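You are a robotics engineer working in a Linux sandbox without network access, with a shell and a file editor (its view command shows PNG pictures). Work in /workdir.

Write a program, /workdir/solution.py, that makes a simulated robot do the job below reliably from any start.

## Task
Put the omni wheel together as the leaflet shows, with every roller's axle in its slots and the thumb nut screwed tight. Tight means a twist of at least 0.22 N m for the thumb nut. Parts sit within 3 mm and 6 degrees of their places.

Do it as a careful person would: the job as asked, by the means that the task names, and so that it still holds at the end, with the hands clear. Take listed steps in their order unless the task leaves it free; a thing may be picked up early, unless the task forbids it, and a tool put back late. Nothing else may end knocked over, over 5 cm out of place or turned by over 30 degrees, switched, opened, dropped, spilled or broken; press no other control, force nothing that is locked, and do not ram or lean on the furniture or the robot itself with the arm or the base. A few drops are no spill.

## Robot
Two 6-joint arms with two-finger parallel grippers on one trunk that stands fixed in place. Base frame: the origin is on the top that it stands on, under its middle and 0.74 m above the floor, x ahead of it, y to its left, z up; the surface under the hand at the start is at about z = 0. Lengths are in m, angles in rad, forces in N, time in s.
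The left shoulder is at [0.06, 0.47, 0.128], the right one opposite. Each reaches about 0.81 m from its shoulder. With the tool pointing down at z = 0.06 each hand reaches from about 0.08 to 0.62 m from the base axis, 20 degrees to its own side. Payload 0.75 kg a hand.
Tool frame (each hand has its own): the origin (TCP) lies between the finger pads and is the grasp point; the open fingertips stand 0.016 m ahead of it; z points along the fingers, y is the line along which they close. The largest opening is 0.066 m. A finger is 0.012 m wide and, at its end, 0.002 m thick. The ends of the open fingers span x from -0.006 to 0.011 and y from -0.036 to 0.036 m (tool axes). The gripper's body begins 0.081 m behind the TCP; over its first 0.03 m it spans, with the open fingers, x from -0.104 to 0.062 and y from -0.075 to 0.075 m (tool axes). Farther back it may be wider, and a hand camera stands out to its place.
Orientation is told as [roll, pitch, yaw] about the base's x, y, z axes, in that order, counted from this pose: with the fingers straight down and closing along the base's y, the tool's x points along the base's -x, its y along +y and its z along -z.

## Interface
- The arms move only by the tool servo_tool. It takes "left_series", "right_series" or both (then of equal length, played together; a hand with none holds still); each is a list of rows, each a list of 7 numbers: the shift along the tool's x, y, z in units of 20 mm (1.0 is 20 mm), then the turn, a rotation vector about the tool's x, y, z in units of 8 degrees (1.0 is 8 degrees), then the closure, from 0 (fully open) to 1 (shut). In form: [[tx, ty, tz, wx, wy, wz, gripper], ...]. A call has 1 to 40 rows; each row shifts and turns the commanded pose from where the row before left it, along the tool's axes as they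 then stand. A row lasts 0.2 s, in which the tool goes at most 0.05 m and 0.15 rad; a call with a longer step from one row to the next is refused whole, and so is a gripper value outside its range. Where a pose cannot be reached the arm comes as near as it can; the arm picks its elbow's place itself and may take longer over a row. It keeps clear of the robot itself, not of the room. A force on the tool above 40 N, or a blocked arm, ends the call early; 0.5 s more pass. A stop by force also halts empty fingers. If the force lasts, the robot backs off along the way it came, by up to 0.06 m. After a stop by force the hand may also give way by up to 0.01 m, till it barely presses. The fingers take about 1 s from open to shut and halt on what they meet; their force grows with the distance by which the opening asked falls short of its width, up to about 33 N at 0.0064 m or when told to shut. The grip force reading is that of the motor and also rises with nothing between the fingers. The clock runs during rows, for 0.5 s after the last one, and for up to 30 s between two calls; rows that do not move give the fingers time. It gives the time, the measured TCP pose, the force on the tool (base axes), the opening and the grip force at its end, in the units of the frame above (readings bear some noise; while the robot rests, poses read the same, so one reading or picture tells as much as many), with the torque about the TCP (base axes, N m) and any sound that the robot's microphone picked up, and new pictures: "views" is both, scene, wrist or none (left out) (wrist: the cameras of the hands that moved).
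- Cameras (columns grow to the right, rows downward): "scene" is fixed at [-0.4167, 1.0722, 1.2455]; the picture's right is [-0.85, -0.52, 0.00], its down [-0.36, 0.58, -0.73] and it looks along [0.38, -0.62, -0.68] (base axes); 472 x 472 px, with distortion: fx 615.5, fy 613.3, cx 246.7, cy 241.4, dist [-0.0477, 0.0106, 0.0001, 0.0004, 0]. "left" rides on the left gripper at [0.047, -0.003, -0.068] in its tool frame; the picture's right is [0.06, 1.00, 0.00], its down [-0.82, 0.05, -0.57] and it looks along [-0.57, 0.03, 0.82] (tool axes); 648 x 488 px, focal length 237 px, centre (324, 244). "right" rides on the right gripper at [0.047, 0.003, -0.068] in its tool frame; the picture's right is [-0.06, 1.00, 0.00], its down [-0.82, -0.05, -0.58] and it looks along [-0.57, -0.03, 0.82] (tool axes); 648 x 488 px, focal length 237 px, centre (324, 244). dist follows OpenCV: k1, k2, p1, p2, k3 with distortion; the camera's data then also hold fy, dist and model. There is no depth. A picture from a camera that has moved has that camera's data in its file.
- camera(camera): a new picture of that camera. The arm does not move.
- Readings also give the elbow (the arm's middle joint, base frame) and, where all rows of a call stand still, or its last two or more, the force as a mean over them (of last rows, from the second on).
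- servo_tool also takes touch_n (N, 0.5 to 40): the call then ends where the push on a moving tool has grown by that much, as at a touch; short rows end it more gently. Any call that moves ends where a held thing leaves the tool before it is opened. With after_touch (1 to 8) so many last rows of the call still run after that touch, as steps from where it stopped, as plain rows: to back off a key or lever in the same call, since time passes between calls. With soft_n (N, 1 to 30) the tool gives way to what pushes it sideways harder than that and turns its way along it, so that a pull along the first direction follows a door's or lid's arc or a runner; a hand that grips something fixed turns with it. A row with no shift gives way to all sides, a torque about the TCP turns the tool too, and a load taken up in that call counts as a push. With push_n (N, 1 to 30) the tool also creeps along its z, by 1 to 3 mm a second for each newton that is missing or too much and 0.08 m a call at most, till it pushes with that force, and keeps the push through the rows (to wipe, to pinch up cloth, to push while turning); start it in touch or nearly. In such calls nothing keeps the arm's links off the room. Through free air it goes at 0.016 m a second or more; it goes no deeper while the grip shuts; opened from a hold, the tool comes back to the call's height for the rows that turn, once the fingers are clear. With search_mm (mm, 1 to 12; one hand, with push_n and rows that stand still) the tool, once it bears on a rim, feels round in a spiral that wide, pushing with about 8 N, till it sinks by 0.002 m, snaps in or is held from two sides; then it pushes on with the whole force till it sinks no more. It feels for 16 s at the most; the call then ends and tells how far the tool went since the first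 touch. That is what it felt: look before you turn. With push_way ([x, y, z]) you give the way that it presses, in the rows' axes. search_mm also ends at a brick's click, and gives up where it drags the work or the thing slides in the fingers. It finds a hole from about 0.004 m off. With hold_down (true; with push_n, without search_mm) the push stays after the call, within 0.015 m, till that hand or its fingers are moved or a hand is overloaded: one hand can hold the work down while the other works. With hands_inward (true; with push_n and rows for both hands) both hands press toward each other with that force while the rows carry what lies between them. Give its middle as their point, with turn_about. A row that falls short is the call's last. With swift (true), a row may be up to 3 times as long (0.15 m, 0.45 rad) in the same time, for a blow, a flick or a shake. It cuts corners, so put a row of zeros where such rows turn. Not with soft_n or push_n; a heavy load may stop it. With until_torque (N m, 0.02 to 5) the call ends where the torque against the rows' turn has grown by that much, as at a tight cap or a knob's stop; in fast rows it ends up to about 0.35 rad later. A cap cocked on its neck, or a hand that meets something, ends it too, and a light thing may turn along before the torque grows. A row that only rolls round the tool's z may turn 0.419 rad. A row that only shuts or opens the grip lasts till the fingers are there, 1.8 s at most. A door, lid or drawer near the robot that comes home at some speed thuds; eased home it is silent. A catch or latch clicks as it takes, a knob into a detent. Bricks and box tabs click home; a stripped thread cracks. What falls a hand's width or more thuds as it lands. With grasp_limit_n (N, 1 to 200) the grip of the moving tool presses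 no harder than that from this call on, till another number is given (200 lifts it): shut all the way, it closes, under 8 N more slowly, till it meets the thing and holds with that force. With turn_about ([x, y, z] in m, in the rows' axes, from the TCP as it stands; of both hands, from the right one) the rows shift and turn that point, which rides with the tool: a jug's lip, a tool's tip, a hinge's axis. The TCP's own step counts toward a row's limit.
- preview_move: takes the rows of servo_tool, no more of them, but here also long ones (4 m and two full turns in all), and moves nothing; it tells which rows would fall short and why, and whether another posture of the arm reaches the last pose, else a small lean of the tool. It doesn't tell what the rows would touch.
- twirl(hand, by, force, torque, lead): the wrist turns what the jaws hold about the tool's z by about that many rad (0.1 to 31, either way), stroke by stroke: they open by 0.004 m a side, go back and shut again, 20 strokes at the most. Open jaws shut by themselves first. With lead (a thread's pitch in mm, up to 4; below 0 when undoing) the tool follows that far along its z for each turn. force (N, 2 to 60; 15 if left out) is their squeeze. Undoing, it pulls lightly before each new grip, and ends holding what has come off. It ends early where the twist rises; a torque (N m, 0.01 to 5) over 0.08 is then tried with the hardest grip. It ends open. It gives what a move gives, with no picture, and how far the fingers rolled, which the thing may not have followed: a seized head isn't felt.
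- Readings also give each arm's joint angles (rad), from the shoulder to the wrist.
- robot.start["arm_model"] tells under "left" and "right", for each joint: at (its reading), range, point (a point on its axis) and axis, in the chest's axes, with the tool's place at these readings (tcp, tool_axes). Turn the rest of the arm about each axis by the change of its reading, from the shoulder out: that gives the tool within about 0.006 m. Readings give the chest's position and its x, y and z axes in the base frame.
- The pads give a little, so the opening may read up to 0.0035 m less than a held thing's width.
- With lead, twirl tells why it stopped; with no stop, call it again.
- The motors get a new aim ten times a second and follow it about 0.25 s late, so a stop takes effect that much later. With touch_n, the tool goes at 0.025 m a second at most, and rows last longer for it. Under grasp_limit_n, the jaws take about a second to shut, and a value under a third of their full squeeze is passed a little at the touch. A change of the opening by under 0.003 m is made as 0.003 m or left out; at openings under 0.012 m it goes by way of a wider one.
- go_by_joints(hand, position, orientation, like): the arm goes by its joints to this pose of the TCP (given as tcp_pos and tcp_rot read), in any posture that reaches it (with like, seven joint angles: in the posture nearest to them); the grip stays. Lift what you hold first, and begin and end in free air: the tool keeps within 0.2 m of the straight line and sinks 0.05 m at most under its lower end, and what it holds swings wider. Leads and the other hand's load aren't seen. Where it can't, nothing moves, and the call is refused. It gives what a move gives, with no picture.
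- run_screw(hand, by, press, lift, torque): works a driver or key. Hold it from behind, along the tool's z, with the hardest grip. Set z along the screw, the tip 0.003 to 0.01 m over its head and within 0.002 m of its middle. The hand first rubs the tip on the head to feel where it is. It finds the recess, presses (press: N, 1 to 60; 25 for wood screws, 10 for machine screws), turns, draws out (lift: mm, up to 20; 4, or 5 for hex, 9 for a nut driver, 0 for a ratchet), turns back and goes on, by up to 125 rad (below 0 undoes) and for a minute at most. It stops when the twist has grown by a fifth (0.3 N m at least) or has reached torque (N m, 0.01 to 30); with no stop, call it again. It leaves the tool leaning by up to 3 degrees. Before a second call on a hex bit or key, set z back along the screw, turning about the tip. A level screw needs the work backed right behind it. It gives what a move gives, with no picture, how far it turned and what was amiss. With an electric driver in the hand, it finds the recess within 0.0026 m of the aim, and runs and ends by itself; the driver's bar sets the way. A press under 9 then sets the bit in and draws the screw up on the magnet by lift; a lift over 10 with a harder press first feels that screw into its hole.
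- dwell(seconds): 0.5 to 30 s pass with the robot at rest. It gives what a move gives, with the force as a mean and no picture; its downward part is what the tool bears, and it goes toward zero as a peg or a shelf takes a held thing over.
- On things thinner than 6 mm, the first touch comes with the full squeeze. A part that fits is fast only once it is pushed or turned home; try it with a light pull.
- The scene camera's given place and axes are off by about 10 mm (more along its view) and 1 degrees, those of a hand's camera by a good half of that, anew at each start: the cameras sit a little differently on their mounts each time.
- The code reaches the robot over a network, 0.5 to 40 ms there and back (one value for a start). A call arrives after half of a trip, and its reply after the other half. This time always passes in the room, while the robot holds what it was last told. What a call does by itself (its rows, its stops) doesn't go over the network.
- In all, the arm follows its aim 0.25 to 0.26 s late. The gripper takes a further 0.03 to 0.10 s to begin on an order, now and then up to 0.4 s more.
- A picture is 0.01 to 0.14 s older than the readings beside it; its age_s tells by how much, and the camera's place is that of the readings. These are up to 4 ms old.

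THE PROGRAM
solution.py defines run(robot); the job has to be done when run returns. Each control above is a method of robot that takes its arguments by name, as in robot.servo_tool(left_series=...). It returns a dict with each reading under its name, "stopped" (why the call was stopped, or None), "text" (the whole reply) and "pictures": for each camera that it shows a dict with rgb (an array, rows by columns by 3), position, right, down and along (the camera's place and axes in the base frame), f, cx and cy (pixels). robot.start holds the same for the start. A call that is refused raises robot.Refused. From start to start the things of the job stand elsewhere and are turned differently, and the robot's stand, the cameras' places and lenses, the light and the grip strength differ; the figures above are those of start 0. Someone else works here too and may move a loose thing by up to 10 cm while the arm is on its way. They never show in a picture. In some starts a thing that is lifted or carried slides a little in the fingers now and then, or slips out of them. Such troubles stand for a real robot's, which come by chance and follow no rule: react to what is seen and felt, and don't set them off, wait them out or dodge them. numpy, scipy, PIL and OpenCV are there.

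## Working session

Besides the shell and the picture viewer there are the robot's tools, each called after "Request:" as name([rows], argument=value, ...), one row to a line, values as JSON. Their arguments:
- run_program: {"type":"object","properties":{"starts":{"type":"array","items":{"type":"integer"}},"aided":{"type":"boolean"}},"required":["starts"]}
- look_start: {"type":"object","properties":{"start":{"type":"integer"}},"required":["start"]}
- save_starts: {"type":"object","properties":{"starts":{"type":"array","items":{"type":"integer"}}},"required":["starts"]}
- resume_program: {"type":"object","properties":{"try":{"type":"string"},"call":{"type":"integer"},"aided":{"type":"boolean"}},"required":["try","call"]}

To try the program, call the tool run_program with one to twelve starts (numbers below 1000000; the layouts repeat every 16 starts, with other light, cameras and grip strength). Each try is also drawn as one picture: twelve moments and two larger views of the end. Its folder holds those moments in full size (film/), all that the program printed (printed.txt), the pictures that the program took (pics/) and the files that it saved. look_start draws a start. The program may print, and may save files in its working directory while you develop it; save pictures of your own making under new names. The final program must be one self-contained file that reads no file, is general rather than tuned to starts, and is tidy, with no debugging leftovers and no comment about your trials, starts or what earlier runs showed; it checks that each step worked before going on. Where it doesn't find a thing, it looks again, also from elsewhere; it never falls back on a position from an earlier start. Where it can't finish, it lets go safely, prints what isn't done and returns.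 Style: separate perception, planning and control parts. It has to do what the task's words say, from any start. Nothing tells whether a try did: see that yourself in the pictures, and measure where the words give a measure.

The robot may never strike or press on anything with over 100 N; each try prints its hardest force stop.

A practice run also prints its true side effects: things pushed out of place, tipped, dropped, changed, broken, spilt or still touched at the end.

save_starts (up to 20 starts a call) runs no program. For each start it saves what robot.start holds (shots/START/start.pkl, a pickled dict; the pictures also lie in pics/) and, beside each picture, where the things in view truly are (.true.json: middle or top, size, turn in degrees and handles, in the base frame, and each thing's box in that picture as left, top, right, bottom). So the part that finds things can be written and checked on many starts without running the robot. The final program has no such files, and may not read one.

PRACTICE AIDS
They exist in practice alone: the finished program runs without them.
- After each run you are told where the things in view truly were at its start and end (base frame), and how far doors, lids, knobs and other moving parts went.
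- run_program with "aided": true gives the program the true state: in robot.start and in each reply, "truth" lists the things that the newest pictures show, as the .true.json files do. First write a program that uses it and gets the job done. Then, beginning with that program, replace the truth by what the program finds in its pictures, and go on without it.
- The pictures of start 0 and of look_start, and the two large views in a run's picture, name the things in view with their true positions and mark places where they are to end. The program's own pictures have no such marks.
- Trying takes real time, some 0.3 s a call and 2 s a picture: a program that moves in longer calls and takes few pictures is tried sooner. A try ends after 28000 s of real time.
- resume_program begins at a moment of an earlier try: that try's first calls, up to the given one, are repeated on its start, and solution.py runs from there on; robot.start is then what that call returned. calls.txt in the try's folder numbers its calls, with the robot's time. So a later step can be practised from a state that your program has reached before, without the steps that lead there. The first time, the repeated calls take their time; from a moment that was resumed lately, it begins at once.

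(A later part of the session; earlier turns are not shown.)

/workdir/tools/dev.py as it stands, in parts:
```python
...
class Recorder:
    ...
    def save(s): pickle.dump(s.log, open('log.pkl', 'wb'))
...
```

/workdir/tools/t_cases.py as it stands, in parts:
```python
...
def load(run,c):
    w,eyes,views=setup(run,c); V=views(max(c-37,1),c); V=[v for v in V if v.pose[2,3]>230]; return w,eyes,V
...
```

Request:
run_program(starts=[320,321,322,323,324,325,326,327,328,329,330,331], aided=true)

```text
start 320: the program ran to its end; ended at 1373 s after 677 calls; force stops 0; side effects: none; picture: runs/037_start320/film.png
truly, at the start (base frame, m): wheel hub middle [0.317, -0.014, 0.042], turned -173.0 degrees; blue hub plate middle [0.287, 0.349, 0.021], turned 148.0 degrees; black hub plate middle [0.08, -0.213, 0.012], turned -62.0 degrees; roller middle [0.214, 0.187, 0.021], turned 4.0 degrees; roller middle [0.272, 0.191, 0.021], turned 4.0 degrees; roller middle [0.329, 0.194, 0.021], turned 4.0 degrees; roller middle [0.388, 0.198, 0.021], turned -176.0 degrees; roller middle [0.446, 0.202, 0.021], turned -176.0 degrees; roller middle [0.215, -0.169, 0.021], turned 2.0 degrees; roller middle [0.273, -0.166, 0.021], turned 2.0 degrees; roller middle [0.331, -0.164, 0.021], turned 2.0 degrees; roller middle [0.39, -0.162, 0.021], turned -178.0 degrees; roller middle [0.448, -0.16, 0.021], turned -178.0 degrees; thumb nut middle [0.32, -0.253, 0.007], turned -168.0 degrees; roller holder middle [0.331, -0.164, 0.011], turned -88.0 degrees; roller holder middle [0.33, 0.194, 0.011], turned -86.0 degrees
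truly, at the end (base frame, m): wheel hub middle [0.32, -0.006, 0.042], turned 171.0 degrees; blue hub plate middle [0.318, -0.005, 0.039], turned 172.0 degrees; black hub plate middle [0.317, -0.005, 0.06], turned -8.0 degrees; roller middle [0.341, 0.042, 0.045], turned 63.0 degrees; roller middle [0.364, 0.019, 0.015], turned -153.0 degrees; roller middle [0.281, 0.031, 0.045], turned 136.0 degrees; roller middle [0.37, -0.013, 0.045], turned 171.0 degrees; roller middle [0.295, -0.052, 0.015], turned 63.0 degrees; roller middle [0.267, 0.003, 0.015], turned -9.0 degrees; roller middle [0.327, -0.056, 0.045], turned 100.0 degrees; roller middle [0.355, -0.042, 0.015], turned 136.0 degrees; roller middle [0.273, -0.029, 0.045], turned -152.0 degrees; thumb nut middle [0.318, -0.005, 0.079], turned -155.0 degrees; roller holder middle [0.328, 0.195, 0.011], turned -87.0 degrees; roller holder middle [0.331, -0.165, 0.011], turned -88.0 degrees
Setback: dropped on purpose
Setback: dropped on purpose
The wheel is assembled and its nut is tight.
677 1373s END real 3877

start 321: the program ran to its end; ended at 1855 s after 902 calls; force stops 0; side effects: none; picture: runs/037_start321/film.png
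truly, at the start (base frame, m): wheel hub middle [0.32, 0.078, 0.042], turned 59.0 degrees; blue hub plate middle [0.337, 0.41, 0.021], turned 142.0 degrees; black hub plate middle [0.253, -0.268, 0.012], turned -87.0 degrees; roller middle [0.204, 0.243, 0.021], turned 3.0 degrees; roller middle [0.262, 0.245, 0.021], turned 3.0 degrees; roller middle [0.32, 0.248, 0.021], turned 3.0 degrees; roller middle [0.378, 0.251, 0.021], turned -177.0 degrees; roller middle [0.436, 0.254, 0.021], turned -177.0 degrees; roller middle [0.152, -0.1, 0.021], turned 2.0 degrees; roller middle [0.21, -0.098, 0.021], turned 2.0 degrees; roller middle [0.268, -0.096, 0.021], turned 2.0 degrees; roller middle [0.327, -0.094, 0.021], turned -178.0 degrees; roller middle [0.385, -0.091, 0.021], turned -178.0 degrees; thumb nut middle [0.461, -0.178, 0.007], turned -178.0 degrees; roller holder middle [0.268, -0.096, 0.011], turned -88.0 degrees; roller holder middle [0.32, 0.248, 0.011], turned -87.0 degrees
truly, at the end (base frame, m): wheel hub middle [0.328, 0.068, 0.042], turned 39.0 degrees; blue hub plate middle [0.329, 0.068, 0.039], turned 110.0 degrees; black hub plate middle [0.328, 0.07, 0.06], turned -70.0 degrees; roller middle [0.343, 0.118, 0.045], turned 74.0 degrees; roller middle [0.286, 0.098, 0.045], turned -34.0 degrees; roller middle [0.372, 0.04, 0.015], turned 146.0 degrees; roller middle [0.369, 0.101, 0.015], turned -142.0 degrees; roller middle [0.31, 0.117, 0.015], turned 110.0 degrees; roller middle [0.38, 0.07, 0.045], turned 2.0 degrees; roller middle [0.276, 0.066, 0.015], turned 3.0 degrees; roller middle [0.315, 0.018, 0.015], turned 75.0 degrees; roller middle [0.287, 0.036, 0.045], turned 38.0 degrees; roller middle [0.346, 0.02, 0.045], turned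 110.0 degrees; thumb nut middle [0.329, 0.069, 0.079], turned -137.0 degrees; roller holder middle [0.32, 0.248, 0.011], turned -87.0 degrees; roller holder middle [0.268, -0.095, 0.011], turned -87.0 degrees
Setback: the left arm refused: row 1 steps farther than a row can; nothing moved
Setback: dropped on purpose
Setback: dropped on purpose
The wheel is assembled and its nut is tight.
901 1855s END real 4722

start 322: the program ran to its end; ended at 1535 s after 789 calls; force stops 0; side effects: none; picture: runs/037_start322/film.png
truly, at the start (base frame, m): wheel hub middle [0.289, 0.062, 0.042], turned 135.0 degrees; blue hub plate middle [0.313, 0.443, 0.021], turned -11.0 degrees; black hub plate middle [0.525, -0.273, 0.012], turned -2.0 degrees; roller middle [0.182, 0.255, 0.021], turned -3.0 degrees; roller middle [0.24, 0.252, 0.021], turned -3.0 degrees; roller middle [0.297, 0.249, 0.021], turned -3.0 degrees; roller middle [0.356, 0.245, 0.021], turned 177.0 degrees; roller middle [0.414, 0.242, 0.021], turned 177.0 degrees; roller middle [0.187, -0.119, 0.021], turned -5.0 degrees; roller middle [0.245, -0.124, 0.021], turned -5.0 degrees; roller middle [0.303, -0.129, 0.021], turned -5.0 degrees; roller middle [0.361, -0.134, 0.021], turned 175.0 degrees; roller middle [0.419, -0.14, 0.021], turned 175.0 degrees; thumb nut middle [0.499, -0.141, 0.007], turned 8.0 degrees; roller holder middle [0.298, 0.249, 0.011], turned -93.0 degrees; roller holder middle [0.303, -0.129, 0.011], turned -95.0 degrees
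truly, at the end (base frame, m): wheel hub middle [0.297, 0.059, 0.042], turned 118.0 degrees; blue hub plate middle [0.297, 0.06, 0.039], turned -98.0 degrees; black hub plate middle [0.297, 0.059, 0.06], turned 82.0 degrees; roller middle [0.343, 0.037, 0.015], turned 154.0 degrees; roller middle [0.304, 0.111, 0.045], turned -98.0 degrees; roller middle [0.348, 0.069, 0.045], turned 10.0 degrees; roller middle [0.272, 0.106, 0.015], turned -62.0 degrees; roller middle [0.29, 0.008, 0.015], turned 83.0 degrees; roller middle [0.321, 0.014, 0.045], turned -62.0 degrees; roller middle [0.246, 0.051, 0.015], turned 11.0 degrees; roller middle [0.261, 0.022, 0.045], turned 46.0 degrees; roller middle [0.25, 0.082, 0.045], turned -26.0 degrees; thumb nut middle [0.297, 0.06, 0.079], turned 167.0 degrees; roller holder middle [0.296, 0.25, 0.011], turned -93.0 degrees; roller holder middle [0.303, -0.13, 0.011], turned -95.0 degrees
Setback: the right arm was stopped: stopped in row 8 (right hand): the held thing left the tool; the commanded pose is now the measured one
Setback: dropped on purpose
Setback: dropped on purpose
The wheel is assembled and its nut is tight.
789 1535s END real 4210

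start 323: the program ran to its end; ended at 1842 s after 898 calls; force stops 0; side effects: none; picture: runs/037_start323/film.png
truly, at the start (base frame, m): wheel hub middle [0.271, 0.03, 0.042], turned 69.0 degrees; blue hub plate middle [0.337, 0.447, 0.021], turned 51.0 degrees; black hub plate middle [0.141, -0.314, 0.012], turned -110.0 degrees; roller middle [0.149, 0.243, 0.021], turned 0.0 degrees; roller middle [0.207, 0.243, 0.021], turned 0.0 degrees; roller middle [0.265, 0.243, 0.021], turned 0.0 degrees; roller middle [0.324, 0.242, 0.021], turned 180.0 degrees; roller middle [0.382, 0.242, 0.021], turned 180.0 degrees; roller middle [0.123, -0.156, 0.021], turned 10.0 degrees; roller middle [0.18, -0.146, 0.021], turned 10.0 degrees; roller middle [0.237, -0.136, 0.021], turned 10.0 degrees; roller middle [0.295, -0.125, 0.021], turned -170.0 degrees; roller middle [0.352, -0.115, 0.021], turned -170.0 degrees; thumb nut middle [0.294, -0.347, 0.007], turned -62.0 degrees; roller holder middle [0.265, 0.243, 0.011], turned -90.0 degrees; roller holder middle [0.238, -0.135, 0.011], turned -80.0 degrees
truly, at the end (base frame, m): wheel hub middle [0.274, 0.027, 0.042], turned 59.0 degrees; blue hub plate middle [0.275, 0.029, 0.039], turned -12.0 degrees; black hub plate middle [0.274, 0.028, 0.06], turned 25.0 degrees; roller middle [0.323, 0.05, 0.045], turned -156.0 degrees; roller middle [0.269, 0.08, 0.045], turned -83.0 degrees; roller middle [0.301, 0.073, 0.015], turned -121.0 degrees; roller middle [0.224, 0.039, 0.045], turned -12.0 degrees; roller middle [0.28, -0.023, 0.015], turned -84.0 degrees; roller middle [0.227, 0.008, 0.015], turned 24.0 degrees; roller middle [0.25, -0.017, 0.045], turned 60.0 degrees; roller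 middle [0.31, -0.01, 0.045], turned 132.0 degrees; thumb nut middle [0.275, 0.029, 0.079], turned -176.0 degrees; roller holder middle [0.263, 0.244, 0.011], turned -91.0 degrees; roller holder middle [0.238, -0.135, 0.011], turned -80.0 degrees
Setback: dropped on purpose
Setback: dropped on purpose
Setback: no arm can take up the fallen nut
Setback: no arm can take up the fallen nut
Setback: no arm can take up the fallen nut
The wheel is assembled and its nut is tight.
898 1842s END real 4757

start 324: the program ran to its end; ended at 1620 s after 782 calls; force stops 0; side effects: none; picture: runs/037_start324/film.png
truly, at the start (base frame, m): wheel hub middle [0.387, 0.028, 0.042], turned -165.0 degrees; blue hub plate middle [0.199, 0.014, 0.021], turned 120.0 degrees; black hub plate middle [0.096, -0.278, 0.012], turned -162.0 degrees; roller middle [0.171, 0.18, 0.021], turned -4.0 degrees; roller middle [0.229, 0.176, 0.021], turned -4.0 degrees; roller middle [0.287, 0.172, 0.021], turned -4.0 degrees; roller middle [0.345, 0.169, 0.021], turned 176.0 degrees; roller middle [0.403, 0.165, 0.021], turned 176.0 degrees; roller middle [0.212, -0.16, 0.021], turned 0.0 degrees; roller middle [0.27, -0.16, 0.021], turned 0.0 degrees; roller middle [0.328, -0.16, 0.021], turned 0.0 degrees; roller middle [0.386, -0.16, 0.021], turned 180.0 degrees; roller middle [0.444, -0.16, 0.021], turned 180.0 degrees; thumb nut middle [0.387, -0.087, 0.007], turned 177.0 degrees; roller holder middle [0.328, -0.16, 0.011], turned -90.0 degrees; roller holder middle [0.287, 0.172, 0.011], turned -94.0 degrees
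truly, at the end (base frame, m): wheel hub middle [0.104, -0.095, 0.042], turned -69.0 degrees; blue hub plate middle [0.104, -0.097, 0.039], turned 148.0 degrees; black hub plate middle [0.105, -0.098, 0.06], turned 112.0 degrees; roller middle [0.118, -0.046, 0.015], turned -105.0 degrees; roller middle [0.085, -0.049, 0.045], turned -68.0 degrees; roller middle [0.149, -0.124, 0.045], turned 148.0 degrees; roller middle [0.144, -0.063, 0.045], turned -140.0 degrees; roller middle [0.061, -0.069, 0.015], turned -33.0 degrees; roller middle [0.053, -0.1, 0.045], turned 4.0 degrees; roller middle [0.092, -0.147, 0.045], turned 76.0 degrees; thumb nut middle [0.104, -0.097, 0.079], turned 173.0 degrees; roller holder middle [0.286, 0.173, 0.011], turned -94.0 degrees; roller holder middle [0.327, -0.162, 0.011], turned -89.0 degrees
Setback: dropped on purpose
Setback: dropped on purpose
Setback: the nut lies the other way up
The wheel is assembled and its nut is tight.
782 1620s END real 4217

start 325: the program ran to its end; ended at 1533 s after 750 calls; force stops 0; side effects: none; picture: runs/037_start325/film.png
truly, at the start (base frame, m): wheel hub middle [0.324, 0.035, 0.042], turned 171.0 degrees; blue hub plate middle [0.234, 0.404, 0.021], turned 28.0 degrees; black hub plate middle [0.37, -0.349, 0.012], turned -61.0 degrees; roller middle [0.211, 0.187, 0.021], turned 9.0 degrees; roller middle [0.268, 0.196, 0.021], turned 9.0 degrees; roller middle [0.326, 0.205, 0.021], turned 9.0 degrees; roller middle [0.384, 0.214, 0.021], turned -171.0 degrees; roller middle [0.441, 0.224, 0.021], turned -171.0 degrees; roller middle [0.226, -0.117, 0.021], turned -1.0 degrees; roller middle [0.284, -0.118, 0.021], turned -1.0 degrees; roller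 middle [0.342, -0.119, 0.021], turned -1.0 degrees; roller middle [0.4, -0.12, 0.021], turned 179.0 degrees; roller middle [0.458, -0.121, 0.021], turned 179.0 degrees; thumb nut middle [0.071, -0.094, 0.007], turned -46.0 degrees; roller holder middle [0.342, -0.119, 0.011], turned -91.0 degrees; roller holder middle [0.326, 0.205, 0.011], turned -81.0 degrees
truly, at the end (base frame, m): wheel hub middle [0.325, 0.038, 0.042], turned 168.0 degrees; blue hub plate middle [0.324, 0.038, 0.039], turned -121.0 degrees; black hub plate middle [0.324, 0.037, 0.06], turned 59.0 degrees; roller middle [0.319, 0.089, 0.015], turned -84.0 degrees; roller middle [0.35, 0.082, 0.045], turned 59.0 degrees; roller middle [0.273, 0.049, 0.015], turned -12.0 degrees; roller middle [0.29, 0.077, 0.045], turned 131.0 degrees; roller middle [0.298, -0.007, 0.015], turned 60.0 degrees; roller middle [0.329, -0.014, 0.045], turned 95.0 degrees; roller middle [0.375, 0.026, 0.045], turned -13.0 degrees; roller middle [0.358, -0.001, 0.015], turned 132.0 degrees; roller middle [0.277, 0.017, 0.045], turned 23.0 degrees; thumb nut middle [0.324, 0.038, 0.079], turned -145.0 degrees; roller holder middle [0.326, 0.205, 0.011], turned -81.0 degrees; roller holder middle [0.342, -0.119, 0.011], turned -91.0 degrees
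Setback: dropped on purpose
Setback: dropped on purpose
The wheel is assembled and its nut is tight.
750 1533s END real 4098

start 326: the program ran to its end; ended at 1509 s after 758 calls; force stops 0; side effects: none; picture: runs/037_start326/film.png
truly, at the start (base frame, m): wheel hub middle [0.137, 0.072, 0.042], turned -88.0 degrees; blue hub plate middle [0.35, 0.397, 0.021], turned 43.0 degrees; black hub plate middle [0.021, -0.294, 0.012], turned 11.0 degrees; roller middle [0.121, 0.242, 0.021], turned -2.0 degrees; roller middle [0.179, 0.239, 0.021], turned -2.0 degrees; roller middle [0.237, 0.237, 0.021], turned -2.0 degrees; roller middle [0.296, 0.234, 0.021], turned 178.0 degrees; roller middle [0.354, 0.232, 0.021], turned 178.0 degrees; roller middle [0.101, -0.135, 0.021], turned 14.0 degrees; roller middle [0.157, -0.121, 0.021], turned 14.0 degrees; roller middle [0.213, -0.107, 0.021], turned 14.0 degrees; roller middle [0.27, -0.093, 0.021], turned -166.0 degrees; roller middle [0.326, -0.079, 0.021], turned -166.0 degrees; thumb nut middle [0.313, -0.001, 0.007], turned 174.0 degrees; wheel leaflet middle [0.489, 0.02, 0.133], turned -89.0 degrees; roller holder middle [0.214, -0.107, 0.011], turned -76.0 degrees
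truly, at the end (base frame, m): wheel hub middle [0.243, 0.071, 0.042], turned -86.0 degrees; blue hub plate middle [0.243, 0.069, 0.039], turned -14.0 degrees; black hub plate middle [0.244, 0.069, 0.06], turned 166.0 degrees; roller middle [0.271, 0.113, 0.015], turned -123.0 degrees; roller middle [0.24, 0.121, 0.045], turned -86.0 degrees; roller middle [0.293, 0.056, 0.015], turned 165.0 degrees; roller middle [0.21, 0.109, 0.015], turned -50.0 degrees; roller middle [0.291, 0.088, 0.045], turned -158.0 degrees; roller middle [0.193, 0.082, 0.045], turned -15.0 degrees; roller middle [0.246, 0.017, 0.015], turned 94.0 degrees; roller middle [0.276, 0.029, 0.045], turned -50.0 degrees; roller middle [0.195, 0.05, 0.015], turned 22.0 degrees; roller middle [0.216, 0.025, 0.045], turned -123.0 degrees; thumb nut middle [0.243, 0.069, 0.079], turned -104.0 degrees; roller holder middle [0.235, 0.238, 0.011], turned -93.0 degrees; roller holder middle [0.213, -0.107, 0.011], turned -76.0 degrees
Setback: dropped on purpose
Setback: dropped on purpose
Setback: the nut is not where it was
The wheel is assembled and its nut is tight.
758 1509s END real 3924

start 327: the program ran to its end; ended at 1790 s after 851 calls; force stops 0; side effects: none; picture: runs/037_start327/film.png
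truly, at the start (base frame, m): wheel hub middle [0.195, 0.051, 0.042], turned 33.0 degrees; blue hub plate middle [0.25, 0.407, 0.021], turned 6.0 degrees; black hub plate middle [0.129, -0.304, 0.012], turned 68.0 degrees; roller middle [0.072, 0.232, 0.021], turned -6.0 degrees; roller middle [0.129, 0.227, 0.021], turned -6.0 degrees; roller middle [0.187, 0.221, 0.021], turned -6.0 degrees; roller middle [0.246, 0.215, 0.021], turned 174.0 degrees; roller middle [0.303, 0.209, 0.021], turned 174.0 degrees; roller middle [0.17, -0.119, 0.021], turned 8.0 degrees; roller middle [0.228, -0.111, 0.021], turned 8.0 degrees; roller middle [0.285, -0.104, 0.021], turned 8.0 degrees; roller middle [0.344, -0.096, 0.021], turned -172.0 degrees; roller middle [0.401, -0.088, 0.021], turned -172.0 degrees; thumb nut middle [0.487, -0.19, 0.007], turned -25.0 degrees; roller holder middle [0.286, -0.104, 0.011], turned -82.0 degrees; roller holder middle [0.188, 0.221, 0.011], turned -96.0 degrees
truly, at the end (base frame, m): wheel hub middle [0.198, 0.044, 0.042], turned 13.0 degrees; blue hub plate middle [0.2, 0.044, 0.039], turned 12.0 degrees; black hub plate middle [0.2, 0.046, 0.06], turned -96.0 degrees; roller middle [0.205, 0.097, 0.015], turned -95.0 degrees; roller middle [0.234, 0.083, 0.045], turned -132.0 degrees; roller middle [0.25, 0.056, 0.015], turned -168.0 degrees; roller middle [0.174, 0.089, 0.045], turned -60.0 degrees; roller middle [0.152, 0.065, 0.015], turned -23.0 degrees; roller middle [0.226, 0.0, 0.015], turned 120.0 degrees; roller middle [0.247, 0.023, 0.045], turned 156.0 degrees; roller middle [0.165, 0.005, 0.015], turned 49.0 degrees; roller middle [0.149, 0.034, 0.045], turned 12.0 degrees; roller middle [0.194, -0.007, 0.045],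 turned 84.0 degrees; thumb nut middle [0.2, 0.044, 0.079], turned -91.0 degrees; roller holder middle [0.187, 0.223, 0.011], turned -96.0 degrees; roller holder middle [0.287, -0.103, 0.011], turned -82.0 degrees
Setback: the left arm was stopped: stopped in row 6 (left hand): the held thing left the tool; the commanded pose is now the measured one
Setback: dropped on purpose
Setback: the nut lies the other way up
Setback: dropped on purpose
Setback: no arm can take up the fallen nut
The wheel is assembled and its nut is tight.
851 1790s END real 4591

start 328: the program ran to its end; ended at 1343 s after 646 calls; force stops 0; side effects: none; picture: runs/037_start328/film.png
truly, at the start (base frame, m): wheel hub middle [0.343, -0.015, 0.042], turned -164.0 degrees; blue hub plate middle [0.245, 0.417, 0.021], turned -131.0 degrees; black hub plate middle [0.285, -0.371, 0.012], turned 134.0 degrees; roller middle [0.234, 0.251, 0.021], turned -29.0 degrees; roller middle [0.285, 0.223, 0.021], turned -29.0 degrees; roller middle [0.336, 0.195, 0.021], turned -29.0 degrees; roller middle [0.387, 0.166, 0.021], turned 151.0 degrees; roller middle [0.438, 0.138, 0.021], turned 151.0 degrees; roller middle [0.204, -0.189, 0.021], turned 10.0 degrees; roller middle [0.261, -0.178, 0.021], turned 10.0 degrees; roller middle [0.318, -0.168, 0.021], turned 10.0 degrees; roller middle [0.376, -0.158, 0.021], turned -170.0 degrees; roller middle [0.433, -0.147, 0.021], turned -170.0 degrees; thumb nut middle [0.102, -0.147, 0.007], turned -65.0 degrees; roller holder middle [0.336, 0.195, 0.011], turned -119.0 degrees; roller holder middle [0.318, -0.168, 0.011], turned -80.0 degrees
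truly, at the end (base frame, m): wheel hub middle [0.253, -0.021, 0.042], turned -167.0 degrees; blue hub plate middle [0.252, -0.021, 0.039], turned 49.0 degrees; black hub plate middle [0.253, -0.022, 0.06], turned 157.0 degrees; roller middle [0.204, -0.001, 0.045], turned -23.0 degrees; roller middle [0.225, 0.024, 0.015], turned -59.0 degrees; roller middle [0.256, 0.03, 0.045], turned -95.0 degrees; roller middle [0.286, 0.018, 0.015], turned -131.0 degrees; roller middle [0.302, -0.01, 0.045], turned 13.0 degrees; roller middle [0.247, -0.073, 0.015], turned 85.0 degrees; roller middle [0.218, -0.061, 0.045], turned 49.0 degrees; roller middle [0.278, -0.066, 0.045], turned -59.0 degrees; roller middle [0.201, -0.033, 0.015], turned 13.0 degrees; roller middle [0.3, -0.041, 0.015], turned 157.0 degrees; thumb nut middle [0.252, -0.021, 0.079], turned 109.0 degrees; roller holder middle [0.333, 0.197, 0.011], turned -119.0 degrees; roller holder middle [0.314, -0.17, 0.011], turned -80.0 degrees
Setback: the nut is not where it was
Setback: dropped on purpose
The wheel is assembled and its nut is tight.
646 1343s END real 3690

start 329: the program ran to its end; ended at 1513 s after 732 calls; force stops 0; side effects: none; picture: runs/037_start329/film.png
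truly, at the start (base frame, m): wheel hub middle [0.181, 0.131, 0.042], turned 67.0 degrees; blue hub plate middle [0.331, 0.461, 0.021], turned 114.0 degrees; black hub plate middle [0.185, -0.24, 0.012], turned 32.0 degrees; roller middle [0.2, 0.27, 0.021], turned 0.0 degrees; roller middle [0.258, 0.27, 0.021], turned 0.0 degrees; roller middle [0.316, 0.271, 0.021], turned 0.0 degrees; roller middle [0.375, 0.271, 0.021], turned -180.0 degrees; roller middle [0.433, 0.272, 0.021], turned -180.0 degrees; roller middle [0.229, -0.037, 0.021], turned -11.0 degrees; roller middle [0.286, -0.048, 0.021], turned -11.0 degrees; roller middle [0.343, -0.058, 0.021], turned -11.0 degrees; roller middle [0.401, -0.069, 0.021], turned 169.0 degrees; roller middle [0.458, -0.08, 0.021], turned 169.0 degrees; thumb nut middle [0.366, 0.076, 0.007], turned 84.0 degrees; roller holder middle [0.344, -0.058, 0.011], turned -101.0 degrees; roller holder middle [0.317, 0.271, 0.011], turned -90.0 degrees
truly, at the end (base frame, m): wheel hub middle [0.185, 0.131, 0.042], turned 60.0 degrees; blue hub plate middle [0.186, 0.132, 0.039], turned 60.0 degrees; black hub plate middle [0.185, 0.133, 0.06], turned -48.0 degrees; roller middle [0.234, 0.153, 0.045], turned -156.0 degrees; roller middle [0.22, 0.093, 0.045], turned -49.0 degrees; roller middle [0.151, 0.171, 0.015], turned -48.0 degrees; roller middle [0.212, 0.177, 0.015], turned -120.0 degrees; roller middle [0.237, 0.121, 0.015], turned 168.0 degrees; roller middle [0.135, 0.143, 0.045], turned -12.0 degrees; roller middle [0.181, 0.183, 0.045], turned -84.0 degrees; roller middle [0.191, 0.08, 0.015], turned -84.0 degrees; roller middle [0.138, 0.111, 0.015], turned 23.0 degrees; roller middle [0.16, 0.087, 0.045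], turned -120.0 degrees; thumb nut middle [0.186, 0.132, 0.079], turned 78.0 degrees; roller holder middle [0.315, 0.271, 0.011], turned -90.0 degrees
Setback: dropped on purpose
Setback: dropped on purpose
The wheel is assembled and its nut is tight.
732 1513s END real 4098

start 330: the program ran to its end; ended at 1469 s after 745 calls; force stops 0; side effects: none; picture: runs/037_start330/film.png
truly, at the start (base frame, m): wheel hub middle [0.368, -0.102, 0.042], turned 177.0 degrees; blue hub plate middle [0.268, 0.25, 0.021], turned -102.0 degrees; black hub plate middle [0.248, -0.425, 0.012], turned 21.0 degrees; roller middle [0.139, 0.055, 0.021], turned -4.0 degrees; roller middle [0.197, 0.051, 0.021], turned -4.0 degrees; roller middle [0.255, 0.048, 0.021], turned -4.0 degrees; roller middle [0.314, 0.044, 0.021], turned 176.0 degrees; roller middle [0.371, 0.04, 0.021], turned 176.0 degrees; roller middle [0.23, -0.27, 0.021], turned 6.0 degrees; roller middle [0.288, -0.264, 0.021], turned 6.0 degrees; roller middle [0.346, -0.257, 0.021], turned 6.0 degrees; roller middle [0.404, -0.25, 0.021], turned -174.0 degrees; roller middle [0.462, -0.244, 0.021], turned -174.0 degrees; thumb nut middle [0.223, -0.081, 0.007], turned -149.0 degrees; roller holder middle [0.346, -0.257, 0.011], turned -84.0 degrees; roller holder middle [0.255, 0.048, 0.011], turned -94.0 degrees
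truly, at the end (base frame, m): wheel hub middle [0.369, -0.101, 0.042], turned 171.0 degrees; blue hub plate middle [0.368, -0.101, 0.039], turned -117.0 degrees; black hub plate middle [0.368, -0.099, 0.06], turned -81.0 degrees; roller middle [0.419, -0.109, 0.045], turned -8.0 degrees; roller middle [0.322, -0.124, 0.045], turned -153.0 degrees; roller middle [0.331, -0.064, 0.045], turned -45.0 degrees; roller middle [0.391, -0.054, 0.045], turned -117.0 degrees; roller middle [0.344, -0.147, 0.015], turned 63.0 degrees; roller middle [0.359, -0.049, 0.015], turned 99.0 degrees; roller middle [0.376, -0.152, 0.045], turned 99.0 degrees; roller middle [0.316, -0.093, 0.015], turned -9.0 degrees; roller middle [0.404, -0.137, 0.015], turned 135.0 degrees; thumb nut middle [0.368, -0.101, 0.079], turned 115.0 degrees; roller holder middle [0.342, -0.259, 0.011], turned -83.0 degrees
Setback: dropped on purpose
Setback: the nut lies the other way up
Setback: the left arm was stopped: stopped in row 7 (left hand): the held thing left the tool; the commanded pose is now the measured one
The wheel is assembled and its nut is tight.
745 1469s END real 3930

start 331: the program ran to its end; ended at 1374 s after 693 calls; force stops 0; side effects: none; picture: runs/037_start331/film.png
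truly, at the start (base frame, m): wheel hub middle [0.16, 0.025, 0.042], turned -74.0 degrees; blue hub plate middle [0.399, 0.337, 0.021], turned 133.0 degrees; black hub plate middle [0.25, -0.303, 0.012], turned -167.0 degrees; roller middle [0.198, 0.161, 0.021], turned 1.0 degrees; roller middle [0.256, 0.162, 0.021], turned 1.0 degrees; roller middle [0.314, 0.163, 0.021], turned 1.0 degrees; roller middle [0.372, 0.163, 0.021], turned -179.0 degrees; roller middle [0.43, 0.164, 0.021], turned -179.0 degrees; roller middle [0.223, -0.125, 0.021], turned -10.0 degrees; roller middle [0.28, -0.135, 0.021], turned -10.0 degrees; roller middle [0.337, -0.145, 0.021], turned -10.0 degrees; roller middle [0.395, -0.156, 0.021], turned 170.0 degrees; roller middle [0.452, -0.166, 0.021], turned 170.0 degrees; thumb nut middle [0.125, -0.134, 0.007], turned -148.0 degrees; roller holder middle [0.314, 0.163, 0.011], turned -89.0 degrees; roller holder middle [0.337, -0.145, 0.011], turned -100.0 degrees
truly, at the end (base frame, m): wheel hub middle [0.22, 0.005, 0.042], turned -61.0 degrees; blue hub plate middle [0.22, 0.004, 0.039], turned 83.0 degrees; black hub plate middle [0.222, 0.004, 0.06], turned -170.0 degrees; roller middle [0.256, 0.042, 0.045], turned 47.0 degrees; roller middle [0.226, 0.056, 0.015], turned 83.0 degrees; roller middle [0.195, 0.049, 0.045], turned 119.0 degrees; roller middle [0.267, -0.018, 0.045], turned 155.0 degrees; roller middle [0.185, -0.034, 0.015], turned 47.0 degrees; roller middle [0.245, -0.041, 0.015], turned 119.0 degrees; roller middle [0.169, -0.006, 0.045], turned 11.0 degrees; roller middle [0.214, -0.047, 0.045], turned 83.0 degrees; thumb nut middle [0.22, 0.004, 0.079], turned -120.0 degrees; roller holder middle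 [0.312, 0.163, 0.011], turned -89.0 degrees; roller holder middle [0.335, -0.146, 0.011], turned -100.0 degrees
Setback: dropped on purpose
Setback: dropped on purpose
Setback: the right arm was stopped: stopped in row 12 (right hand): the held thing left the tool; the commanded pose is now the measured one
The wheel is assembled and its nut is tight.
693 1374s END real 3800
```

```bash
cd /workdir; cat src/f_control.py; grep -n -B12 -A6 "refused" runs/037_start321/notes.txt | cut -c1-220; for k in 320 321 322 323 324 325 326 327 328 329 330 331; do echo $k; grep " twist " runs/037_start$k/notes.txt | tail -2 | cut -c1-160; done
```

```text
# ======================================================================================
# Control
# ======================================================================================

FULL_OPENING = 66.0
MIRROR = {"left": np.array([-1, 1, 1, -1, 1, -1]), "right": np.ones(6)}


def tool_jacobian(shoulder, joints):
    """Twist of the tool for each joint's turn (6 x 6)."""
    nudged = tool_pose(shoulder, joints + 1e-5 * np.eye(6))
    return twist_between(tool_pose(shoulder, joints), nudged).T / 1e-5


def joint_sag(joints):
    """How far the command must lie from a joint to bear its load."""
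    return (gravity_load(joints) * [0, -2.7, -3.3, -10, -3, 0] + [0, 0, 7.1, 0, 0, 0]) / 1000


def joint_drag(joints):
    """How far the command must lead a moving joint to overcome its friction."""
    return (np.abs(gravity_load(joints)) * [0, 1.8, 1.3, 3, 0, 0] + [2.0, 6.0, 1.3, 1.9, 3.0, 3.0]) / 1000


class Arm:
    """One arm with its gripper, driven in terms of the joint angles that it reads."""

    def __init__(self, robot, side):
        self.robot, self.side = robot, side
        start = robot.start
        self.shoulder = 1000 * (np.array(start["arm_model"][side]["point"][1]) + start["chest position"])
        self.closure = 0.0
        self.read(start)
        self.aim = self.joints

    def read(self, reply):
        """Takes the joint angles that agree best with both the joint and the tool readings."""
        side = self.side
        joints = np.delete(reply[side + "_joint angles"], 2) * MIRROR[side]
        axes = Rotation.from_euler("xyz", reply[side + "_tcp_rot"]).as_matrix()
        told = pose_of(axes, 1000 * np.array(reply[side + "_tcp_pos"])) @ TOOL_DOWN
        weight = 1 / np.array([8e-4] * 3 + [0.13] * 3)
        rows = tool_jacobian(self.shoulder, joints) * weight[:, None]
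        miss = twist_between(tool_pose(self.shoulder, joints), told) * weight
        self.joints = joints + np.linalg.solve(rows.T @ rows + np.eye(6) / 5e-4 ** 2, rows.T @ miss)
        self.opening = 1000 * reply[side + "_gripper_width"]
        self.reply = reply

    def anchor(self):
        """Gives the servo an absolute command for where the arm stands, so that its aim is known."""
        self.aim = self.joints + joint_sag(self.joints)
        tool = tool_pose(self.shoulder, self.aim)
        angles = Rotation.from_matrix((tool @ TOOL_DOWN)[:3, :3]).as_euler("xyz")
        try:
            self.read(self.robot.go_by_joints(hand=self.side, position=(tool[:3, 3] / 1000).tolist(),
                                              orientation=angles.tolist()))
        except self.robot.Refused:
            self.aim = self.joints

    def send(self, rows, **options):
        try:
            self.read(self.robot.servo_tool(**{self.side + "_series": rows}, **options))
        except self.robot.Refused as refusal:
            raise Setback(f"the {self.side} arm refused: {refusal}") from None

    def rows(self, aims):
        tools = tool_pose(self.shoulder, np.vstack([self.aim, aims]))
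        steps = twist_between(tools[:-1], tools[1:])
        return np.c_[steps[:, 3:] / 20, steps[:, :3] / (8 * DEG), np.full(len(steps), self.closure)].tolist()

    def play(self, aims, **options):
        """Commands these joint angles, one a row. Returns why the robot stopped, or None."""
        for first in range(0, len(aims), 40):
            part = aims[first:first + 40]
            self.send(self.rows(part), **options)
            self.aim = part[-1]
            complaints = (line for line in self.reply["text"].splitlines() if "out of reach" in line or "short" in line)
            stop = self.reply["stopped"] or next(complaints, None)
            if stop:
                self.anchor()
                return stop
        return None

    def follow(self, path, speed=150.0, **options):
        """Eases along a path of joint angles that starts at the present ones, leading the friction."""
        tools = tool_pose(self.shoulder, path)
        steps = twist_between(tools[:-1], tools[1:])
        rows = np.maximum(np.linalg.norm(steps[:, 3:], axis=1) / (0.2 * speed),
                          np.linalg.norm(steps[:, :3], axis=1) / 0.11) + 1e-9
        clock = np.r_[0, np.cumsum(rows)]
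        count = int(np.ceil(clock[-1] * 1.15)) + 4
        pace = np.minimum(np.minimum(np.arange(count), np.arange(count)[::-1]) + 1, max(4, count // 8))
        times = np.r_[0, np.cumsum(pace) / pace.sum()] * clock[-1]
        way = np.stack([np.interp(times, clock, joint) for joint in path.T], 1)
        lead = np.clip(np.diff(way, axis=0) / (np.diff(times) / clock[-1])[:, None] / 0.003, -1, 1)
        aims = way[1:] + joint_sag(way[1:]) + joint_drag(way[1:]) * lead
        rest = aims[-1] - 0.6 * joint_drag(path[-1]) * lead[-1]
        return self.play(np.vstack([aims, aims[-1], aims[-1], rest]), **options)

    def settle(self, goal, gauge, tries=8):
        """Nudges waist, shoulder and elbow until each row of the gauge, applied to the tool's miss, is within 1."""
        rows = gauge @ tool_jacobian(self.shoulder, goal)[3:]
        big, drag, sag, stuck = rows[:, :3], joint_drag(goal), joint_sag(goal), np.zeros(6)
        for _ in range(tries):
            miss = rows @ (goal - self.joints)
            if np.abs(miss).max() < 1:
                break
            step = np.r_[np.linalg.solve(big.T @ big + np.eye(3) / 0.004 ** 2, big.T @ miss), 0, 0, 0]
            way = np.sign(step) * (np.abs(rows * step).max(0) > 0.35)
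            lead, before = self.aim - self.joints - sag, self.joints
            pushing = np.maximum(way * lead, 0.7 * drag) + np.maximum(np.abs(step), 0.0006) * (0.9 + 0.5 * stuck)
            lead = np.where(way != 0, way * np.minimum(pushing, 2 * drag + 0.004 + np.abs(step)),
                            np.clip(lead, -0.4 * drag, 0.4 * drag))
            if self.play(np.tile(self.joints + sag + lead, (2, 1))):
                return False
            stuck = (stuck + 1) * (way != 0) * (way * (self.joints - before) < 0.2 * np.abs(step))
        return bool(np.abs(rows @ (goal - self.joints)).max() < 1)

    def roll(self, angle, pace=0.3, **options):
        """Rolls the wrist alone, by at most the pace in each row. Returns the torque that then opposes it."""
        count = int(np.ceil(abs(angle) / pace)) or 1
        still = [0] * 6 + [self.closure]
        self.send([[0] * 5 + [angle / count / (8 * DEG), self.closure]] * count + [still] * 2, **options)
        self.aim = self.aim + [0, 0, 0, 0, 0, angle]
        if stop := self.reply["stopped"]:
            note("roll stop", stop)
            self.anchor()
            if "until_torque" not in options:
                raise Setback(f"the {self.side} wrist was stopped: {stop}")
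        return -np.sign(angle) * tool_pose(self.shoulder, self.joints)[:3, 2] @ self.reply[self.side + "_ft_torque"]

    def press(self, force, way):
        """Presses along a direction of the tool's axes, and keeps pressing until the arm is next moved."""
        self.send([[0] * 6 + [self.closure]] * 15, push_n=force, push_way=way.tolist(), hold_down=True)

    def ease(self, **options):
        """Brings the command so close to where the arm stands that it urges no joint on."""
        rest, drag = self.joints + joint_sag(self.joints), 0.3 * joint_drag(self.joints)
        self.play((rest + np.clip(self.aim - rest, -drag, drag))[None], **options)

    def grip(self, opening):
        self.closure = float(np.clip(1 - opening / FULL_OPENING, 0, 1))
        self.play(np.tile(self.aim, (2, 1)))

    def picture(self):
        self.ease(views="wrist")
        return self.reply["pictures"][self.side]

130-109 232s roller  0.94/95
131-112 238s pick roller [0.1 0.4 0.1]deg [ 0.8 -0.7  0.7]
132-117 252s star hub 0.91/195
133-119 256s load roller 0.78/38
134-119 256s slid [-0.3 -4.6  1.2]deg [ 1.1 -0.2  0.7]
135-119 256s star hub 0.85/200
136-120 260s A0 [-0.2 -6.2 25.2]
137-128 267s A [-2.8 -5.3 24.8]
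138-129 270s B0 [-2.9 -4.8 25.3]
139-133 274s B [-1.5 -5.4 24.8]
140-134 279s D0 [ -4.2 -10.6  23.1]
141-137 282s D [ -3.3 -14.5  20.6]
142:137 282s SETBACK the left arm refused: row 1 steps farther than a row can; nothing moved
143-161 328s star hub 0.91/256
144-161 328s star hub 0.84/223
145-161 328s star hub 0.00/0
146-161 328s star hub 0.82/307
147-161 328s star hub 0.80/334
148-161 328s star hub 0.86/205
320
662 1341s twist 49.00 0.28 32.20 [172.0, -150.0] 
663 1342s twist 54.00 0.36 32.20 [171.0, -155.0] 
321
887 1828s twist 63.00 0.31 31.90 [40.0, -132.0] 
888 1829s twist 68.00 0.36 31.90 [39.0, -137.0] 
322
775 1509s twist 35.00 0.35 32.30 [118.0, 171.0] 
776 1510s twist 40.00 0.34 32.30 [118.0, 167.0] 
323
883 1809s twist 63.00 0.35 32.10 [59.0, -171.0] 
884 1810s twist 68.00 0.38 32.10 [59.0, -176.0] 
324
768 1593s twist 44.00 0.30 32.20 [-68.0, 177.0] 
769 1594s twist 49.00 0.36 32.20 [-69.0, 173.0] 
325
735 1502s twist 32.00 0.34 32.00 [168.0, -140.0] 
736 1504s twist 37.00 0.36 32.00 [168.0, -145.0] 
326
744 1483s twist 27.00 0.31 32.00 [-85.0, -99.0] 
745 1485s twist 32.00 0.37 32.00 [-86.0, -103.0] 
327
837 1763s twist 5.00 0.34 32.20 [14.0, -86.0] 
838 1764s twist 10.00 0.31 32.20 [13.0, -91.0] 
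328
631 1312s twist 39.00 0.32 32.20 [-167.0, 113.0] 
632 1313s twist 44.00 0.34 32.20 [-167.0, 109.0] 
329
718 1483s twist 46.00 0.32 32.30 [60.0, 82.0] 
719 1484s twist 51.00 0.30 32.30 [60.0, 78.0] 
330
730 1438s twist 15.00 0.25 32.30 [172.0, 119.0] 
731 1439s twist 20.00 0.42 32.30 [171.0, 115.0] 
331
679 1345s twist 49.00 0.30 32.20 [-61.0, -115.0] 
680 1346s twist 54.00 0.35 32.20 [-61.0, -119.0] 
```

```bash
cd /workdir; sed -n 100,175p runs/037_start321/notes.txt | cut -c1-200; sed -n 110,140p runs/037_start321/calls.txt | cut -c1-250; ls runs/037_start321/pics | head -60 | tr '\n' ' '; ls runs/037_start321 runs/037_start321/film
```

```text
66 146s star hub 0.87/164
68 150s load roller 0.92/48
68 150s slid [-0.1 -3.1  0.6]deg [ 0.3 -0.1 -0.1]
68 150s star hub 0.93/187
69 153s A0 [-0.7 -0.3 11.4]
72 156s A [ 0.1  0.6 12.7]
73 158s B0 [ 1.   0.3 12.9]
75 160s B [ 1.6  0.5 13. ]
76 163s D0 [ 1.1  0.1 -1.4]
76 163s D [ 1.1  0.1 -1.4]
80 169s star hub 0.88/246
80 169s roller  0.95/78
80 169s seated [ 0.1 -1.1 -0. ]deg [ 0.9  0.3 -1.5]
80 169s next roller left 1.22 True
84 183s roller  0.80/69
85 186s pick roller [-0.3  0.   0. ]deg [ 0.3 -0.6 -0. ]
89 196s star hub 0.88/193
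91 199s load roller 0.90/45
91 199s slid [ 0.1  3.  -0.2]deg [-1.  -0.2  0.6]
91 199s star hub 0.88/212
92 202s A0 [-0.1  0.9 10.6]
97 207s A [-0.3  0.4 13.4]
98 209s B0 [ 1.7  1.3 12.4]
99 210s B [ 2.3  0.6 12.8]
100 214s D0 [ 0.2 -0.4  1.3]
101 215s D [-0.  -0.5  0.9]
105 221s star hub 0.83/251
105 221s roller  0.99/83
105 221s seated [-0.1 -5.2 -2.3]deg [-0.2 -0.1  1.2]
105 221s next roller left 1.16 True
109 232s roller  0.94/95
112 238s pick roller [0.1 0.4 0.1]deg [ 0.8 -0.7  0.7]
117 252s star hub 0.91/195
119 256s load roller 0.78/38
119 256s slid [-0.3 -4.6  1.2]deg [ 1.1 -0.2  0.7]
119 256s star hub 0.85/200
120 260s A0 [-0.2 -6.2 25.2]
128 267s A [-2.8 -5.3 24.8]
129 270s B0 [-2.9 -4.8 25.3]
133 274s B [-1.5 -5.4 24.8]
134 279s D0 [ -4.2 -10.6  23.1]
137 282s D [ -3.3 -14.5  20.6]
137 282s SETBACK the left arm refused: row 1 steps farther than a row can; nothing moved
161 328s star hub 0.91/256
161 328s star hub 0.84/223
161 328s star hub 0.00/0
161 328s star hub 0.82/307
161 328s star hub 0.80/334
161 328s star hub 0.86/205
161 328s star hub 0.72/142
161 328s star hub 0.00/0
161 328s star hub 0.83/221
161 328s star hub 0.00/0
161 328s star hub 0.83/306
161 328s star hub 0.80/334
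161 328s star hub 0.73/145
161 328s star hub 0.00/0
161 328s star blue 0.88/128
161 328s star blue 0.00/0
161 328s star blue 0.82/557
161 328s star blue 0.71/280
161 328s star blue 0.00/0
161 328s star blue 0.00/0
161 328s star blue 0.00/0
161 328s star blue 0.00/0
161 328s star blue 0.00/0
161 328s star blue 0.82/557
161 328s star blue 0.72/281
161 328s star blue 0.00/0
161 328s star blue 0.00/0
161 328s star blue 0.00/0
161 328s star blue 0.00/0
161 328s star black 0.00/0
161 328s star black 0.00/0
161 328s star black 0.00/0
161 328s star black 0.00/0
110 235.9 s servo_tool
111 236.8 s servo_tool
112 237.8 s servo_tool
113 239.1 s servo_tool
114 242.1 s servo_tool
115 251.1 s servo_tool
116 251.8 s servo_tool
117 252.5 s servo_tool
118 255.4 s servo_tool
119 256.2 s servo_tool
120 259.5 s servo_tool
121 260.4 s servo_tool
122 261.3 s servo_tool
123 262.3 s servo_tool
124 263.2 s servo_tool
125 264.1 s servo_tool
126 265.1 s servo_tool
127 266.0 s servo_tool
128 267.0 s servo_tool
129 270.5 s servo_tool
130 271.4 s servo_tool
131 272.4 s servo_tool
132 273.3 s servo_tool
133 274.2 s servo_tool
134 278.8 s servo_tool
135 279.7 s servo_tool
136 280.7 s servo_tool
137 281.6 s servo_tool
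138 282.5 s go_by_joints
139 285.2 s servo_tool
140 286.0 s go_by_joints
000_left.json 000_left.png 000_right.json 000_right.png 000_scene.json 000_scene.png 009_right.json 009_right.png 012_right.json 012_right.png 016_right.json 016_right.png 020_right.json 020_right.png 026_left.json 026_left.png 029_left.json 029_left.png 033_left.json 033_left.png 037_left.json 037_left.png 043_left.json 043_left.png 051_left.json 051_left.png 053_left.json 053_left.png 071_left.json 071_left.png 075_left.json 075_left.png 084_left.json 084_left.png 086_left.json 086_left.png 100_left.json 100_left.png 105_left.json 105_left.png 111_left.json 111_left.png 113_left.json 113_left.png 129_left.json 129_left.png 134_left.json 134_left.png 143_left.json 143_left.png 145_left.json 145_left.png 171_left.json 171_left.png 174_left.json 174_left.png 176_left.json 176_left.png 178_left.json 178_left.png runs/037_start321:
calls.txt
film
film.png
log.pkl
notes.txt
pics
printed.txt
solution.py
state_105.pkl
state_161.pkl
state_168.pkl
state_171.pkl
state_203.pkl
state_232.pkl
state_271.pkl
state_295.pkl
state_30.pkl
state_328.pkl
state_351.pkl
state_380.pkl
state_406.pkl
state_421.pkl
state_446.pkl
state_526.pkl
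state_56.pkl
state_576.pkl
state_652.pkl
state_673.pkl
state_720.pkl
state_733.pkl
state_751.pkl
state_80.pkl

runs/037_start321/film:
00_0s.png
01_48s.png
02_112s.png
03_191s.png
04_311s.png
05_430s.png
06_659s.png
07_866s.png
08_1067s.png
09_1319s.png
10_1548s.png
11_1855s.png
```

```bash
cd /workdir; cat tools/mont.py | head -30; python3 - <<'EOF'
import pickle,numpy as np
log=pickle.load(open('/workdir/runs/037_start321/log.pkl','rb'))
print(type(log),len(log))
for i in range(114,142):
    e=log[i]; r=e[2]
    print(i+1,e[0],np.round(r['left_tcp_pos'],4),np.round(r['left_tcp_rot'],2),np.round(r['left_ft_force'],1),np.round(r['left_joint angles'],3),r.get('stopped'), round(r['left_gripper_width'],4))
EOF
python3 - <<'EOF'
from PIL import Image
ims=[Image.open(f'/workdir/runs/037_start321/pics/{k}_left.png').convert('RGB') for k in ('143','145','171','174')]
W=Image.new('RGB',(1296,976))
for i,m in enumerate(ims): W.paste(m,((i%2)*648,(i//2)*488))
W.save('/workdir/view/a.png')
EOF
```

```text
import sys
from PIL import Image, ImageDraw
def mont(files, out, cols=2, rot=False, scale=1.0, crop=None, label=True):
    ims=[]
    for f in files:
        im = Image.open(f).convert('RGB') if isinstance(f,str) else Image.fromarray(f)
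        if crop: im=im.crop(crop)
        if rot: im=im.rotate(180)
        if scale!=1: im=im.resize((int(im.width*scale),int(im.height*scale)),Image.LANCZOS)
        if label and isinstance(f,str): ImageDraw.Draw(im).text((3,3),f.split('/')[-1],fill=(255,255,0))
        ims.append(im)
    w=max(i.width for i in ims); h=max(i.height for i in ims)
    M=Image.new('RGB',(w*cols,h*((len(ims)+cols-1)//cols)))
    for i,im in enumerate(ims): M.paste(im,(w*(i%cols),h*(i//cols)))
    M.save(out)
<class 'list'> 902
115 servo_tool [0.2016 0.235  0.0636] [ 0.02  0.2  -1.5 ] [ 2.7 -1.  -2.1] [ 1.101  0.005  0.     2.162 -0.11   1.157 -0.344] None 0.0258
116 servo_tool [0.3721 0.0703 0.1152] [0.22 0.37 1.44] [ 2.6 -2.   5.2] [0.742 0.527 0.    1.25  0.442 1.363 2.046] None 0.0258
117 servo_tool [0.3718 0.0701 0.1152] [0.22 0.37 1.44] [ 3.6 -2.8  2.9] [0.742 0.527 0.    1.25  0.445 1.365 2.042] None 0.0258
118 servo_tool [0.3717 0.0701 0.1151] [0.22 0.38 1.44] [ 2.7 -2.5  2. ] [0.742 0.527 0.    1.25  0.445 1.365 2.042] None 0.0258
119 servo_tool [0.3726 0.0716 0.0457] [0.22 0.38 1.44] [-4.8  4.4 -0.4] [0.74  0.597 0.    1.368 0.469 1.19  1.955] None 0.0258
120 servo_tool [0.3723 0.0719 0.0457] [0.22 0.37 1.44] [-7.9  6.5 -1. ] [0.74  0.599 0.    1.368 0.468 1.194 1.955] None 0.0258
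121 servo_tool [0.379  0.068  0.0441] [0.19 0.32 1.4 ] [ 1.1  1.9 10.3] [0.759 0.627 0.    1.306 0.396 1.218 1.99 ] None 0.0258
122 servo_tool [0.3783 0.0676 0.0441] [0.19 0.32 1.4 ] [-1.6  7.5 16. ] [0.759 0.627 0.    1.306 0.4   1.22  1.988] None 0.0258
123 servo_tool [0.3785 0.0672 0.0433] [0.2  0.33 1.41] [ 0.3  5.2 22.2] [0.754 0.63  0.    1.306 0.415 1.22  1.986] None 0.0258
124 servo_tool [0.3785 0.0668 0.0433] [0.21 0.34 1.43] [ 9.4  0.  28.4] [0.752 0.63  0.    1.307 0.424 1.218 1.99 ] None 0.0258
125 servo_tool [0.3782 0.0662 0.0431] [0.21 0.34 1.43] [11.1 -3.7 25.4] [0.75  0.632 0.    1.307 0.431 1.218 1.99 ] None 0.0258
126 servo_tool [0.3783 0.066  0.0429] [0.22 0.36 1.45] [14.1 -4.5 27.1] [0.745 0.632 0.    1.312 0.449 1.215 1.99 ] None 0.0258
127 servo_tool [0.3784 0.0658 0.0429] [0.24 0.36 1.46] [ 6.4 -2.2 22.3] [0.74  0.632 0.    1.314 0.461 1.215 1.99 ] None 0.0258
128 servo_tool [0.378  0.0659 0.0429] [0.25 0.37 1.48] [12.7 -6.4 24.2] [0.737 0.632 0.    1.319 0.478 1.215 1.99 ] None 0.0258
129 servo_tool [0.3777 0.066  0.0429] [0.26 0.38 1.49] [11.9 -6.5 23.6] [0.731 0.632 0.    1.323 0.492 1.215 1.99 ] None 0.0258
130 servo_tool [0.3769 0.0657 0.0441] [0.19 0.33 1.4 ] [ 11.5 -11.6  12. ] [0.761 0.627 0.    1.307 0.407 1.216 1.981] None 0.0258
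131 servo_tool [0.3769 0.0662 0.044 ] [0.2  0.34 1.41] [ 9.3 -7.9 13.6] [0.756 0.627 0.    1.312 0.419 1.215 1.981] None 0.0258
132 servo_tool [0.3769 0.0667 0.0437] [0.22 0.35 1.43] [ 7.1 -6.4 22.4] [0.749 0.627 0.    1.318 0.438 1.215 1.977] None 0.0258
133 servo_tool [0.3778 0.067  0.0434] [0.23 0.36 1.44] [ 5.4 -2.9 21.7] [0.742 0.628 0.    1.319 0.456 1.213 1.977] None 0.0258
134 servo_tool [0.378  0.0673 0.0431] [0.24 0.37 1.46] [ 9.2 -4.3 24. ] [0.735 0.628 0.    1.325 0.475 1.211 1.977] None 0.0258
135 servo_tool [0.3821 0.0622 0.0424] [0.16 0.2  1.41] [ 2.1  0.9 14. ] [0.805 0.668 0.    1.21  0.271 1.281 2.114] None 0.0258
136 servo_tool [0.3831 0.0625 0.0416] [0.17 0.21 1.42] [ 5.4 -3.1 23.8] [0.798 0.672 0.    1.21  0.284 1.279 2.114] None 0.0258
137 servo_tool [0.3852 0.0626 0.0404] [0.17 0.22 1.43] [ 0.   3.9 21.8] [0.791 0.674 0.    1.213 0.297 1.271 2.114] None 0.0258
138 servo_tool [0.386  0.0624 0.0399] [0.18 0.23 1.44] [ 17.8 -10.1  30.2] [0.787 0.674 0.    1.215 0.302 1.265 2.115] None 0.0258
139 go_by_joints [0.3864 0.0624 0.0404] [0.18 0.23 1.44] [-6.5  5.7 -2.2] [0.787 0.674 0.    1.215 0.304 1.265 2.117] None 0.0258
140 servo_tool [0.3926 0.0684 0.0668] [0.18 0.23 1.44] [ 6.1 -6.9 -3. ] [0.77  0.648 0.    1.169 0.297 1.34  2.124] None 0.0258
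141 go_by_joints [0.3926 0.0684 0.067 ] [0.18 0.23 1.44] [ 6.1 -6.2 -2.1] [0.77  0.648 0.    1.169 0.297 1.34  2.124] None 0.0258
142 servo_tool [0.3226 0.1469 0.2397] [0.02 0.52 0.92] [ 6.5 -4.8  0.1] [0.649 0.168 0.    1.403 0.515 1.592 1.567] None 0.0258
```

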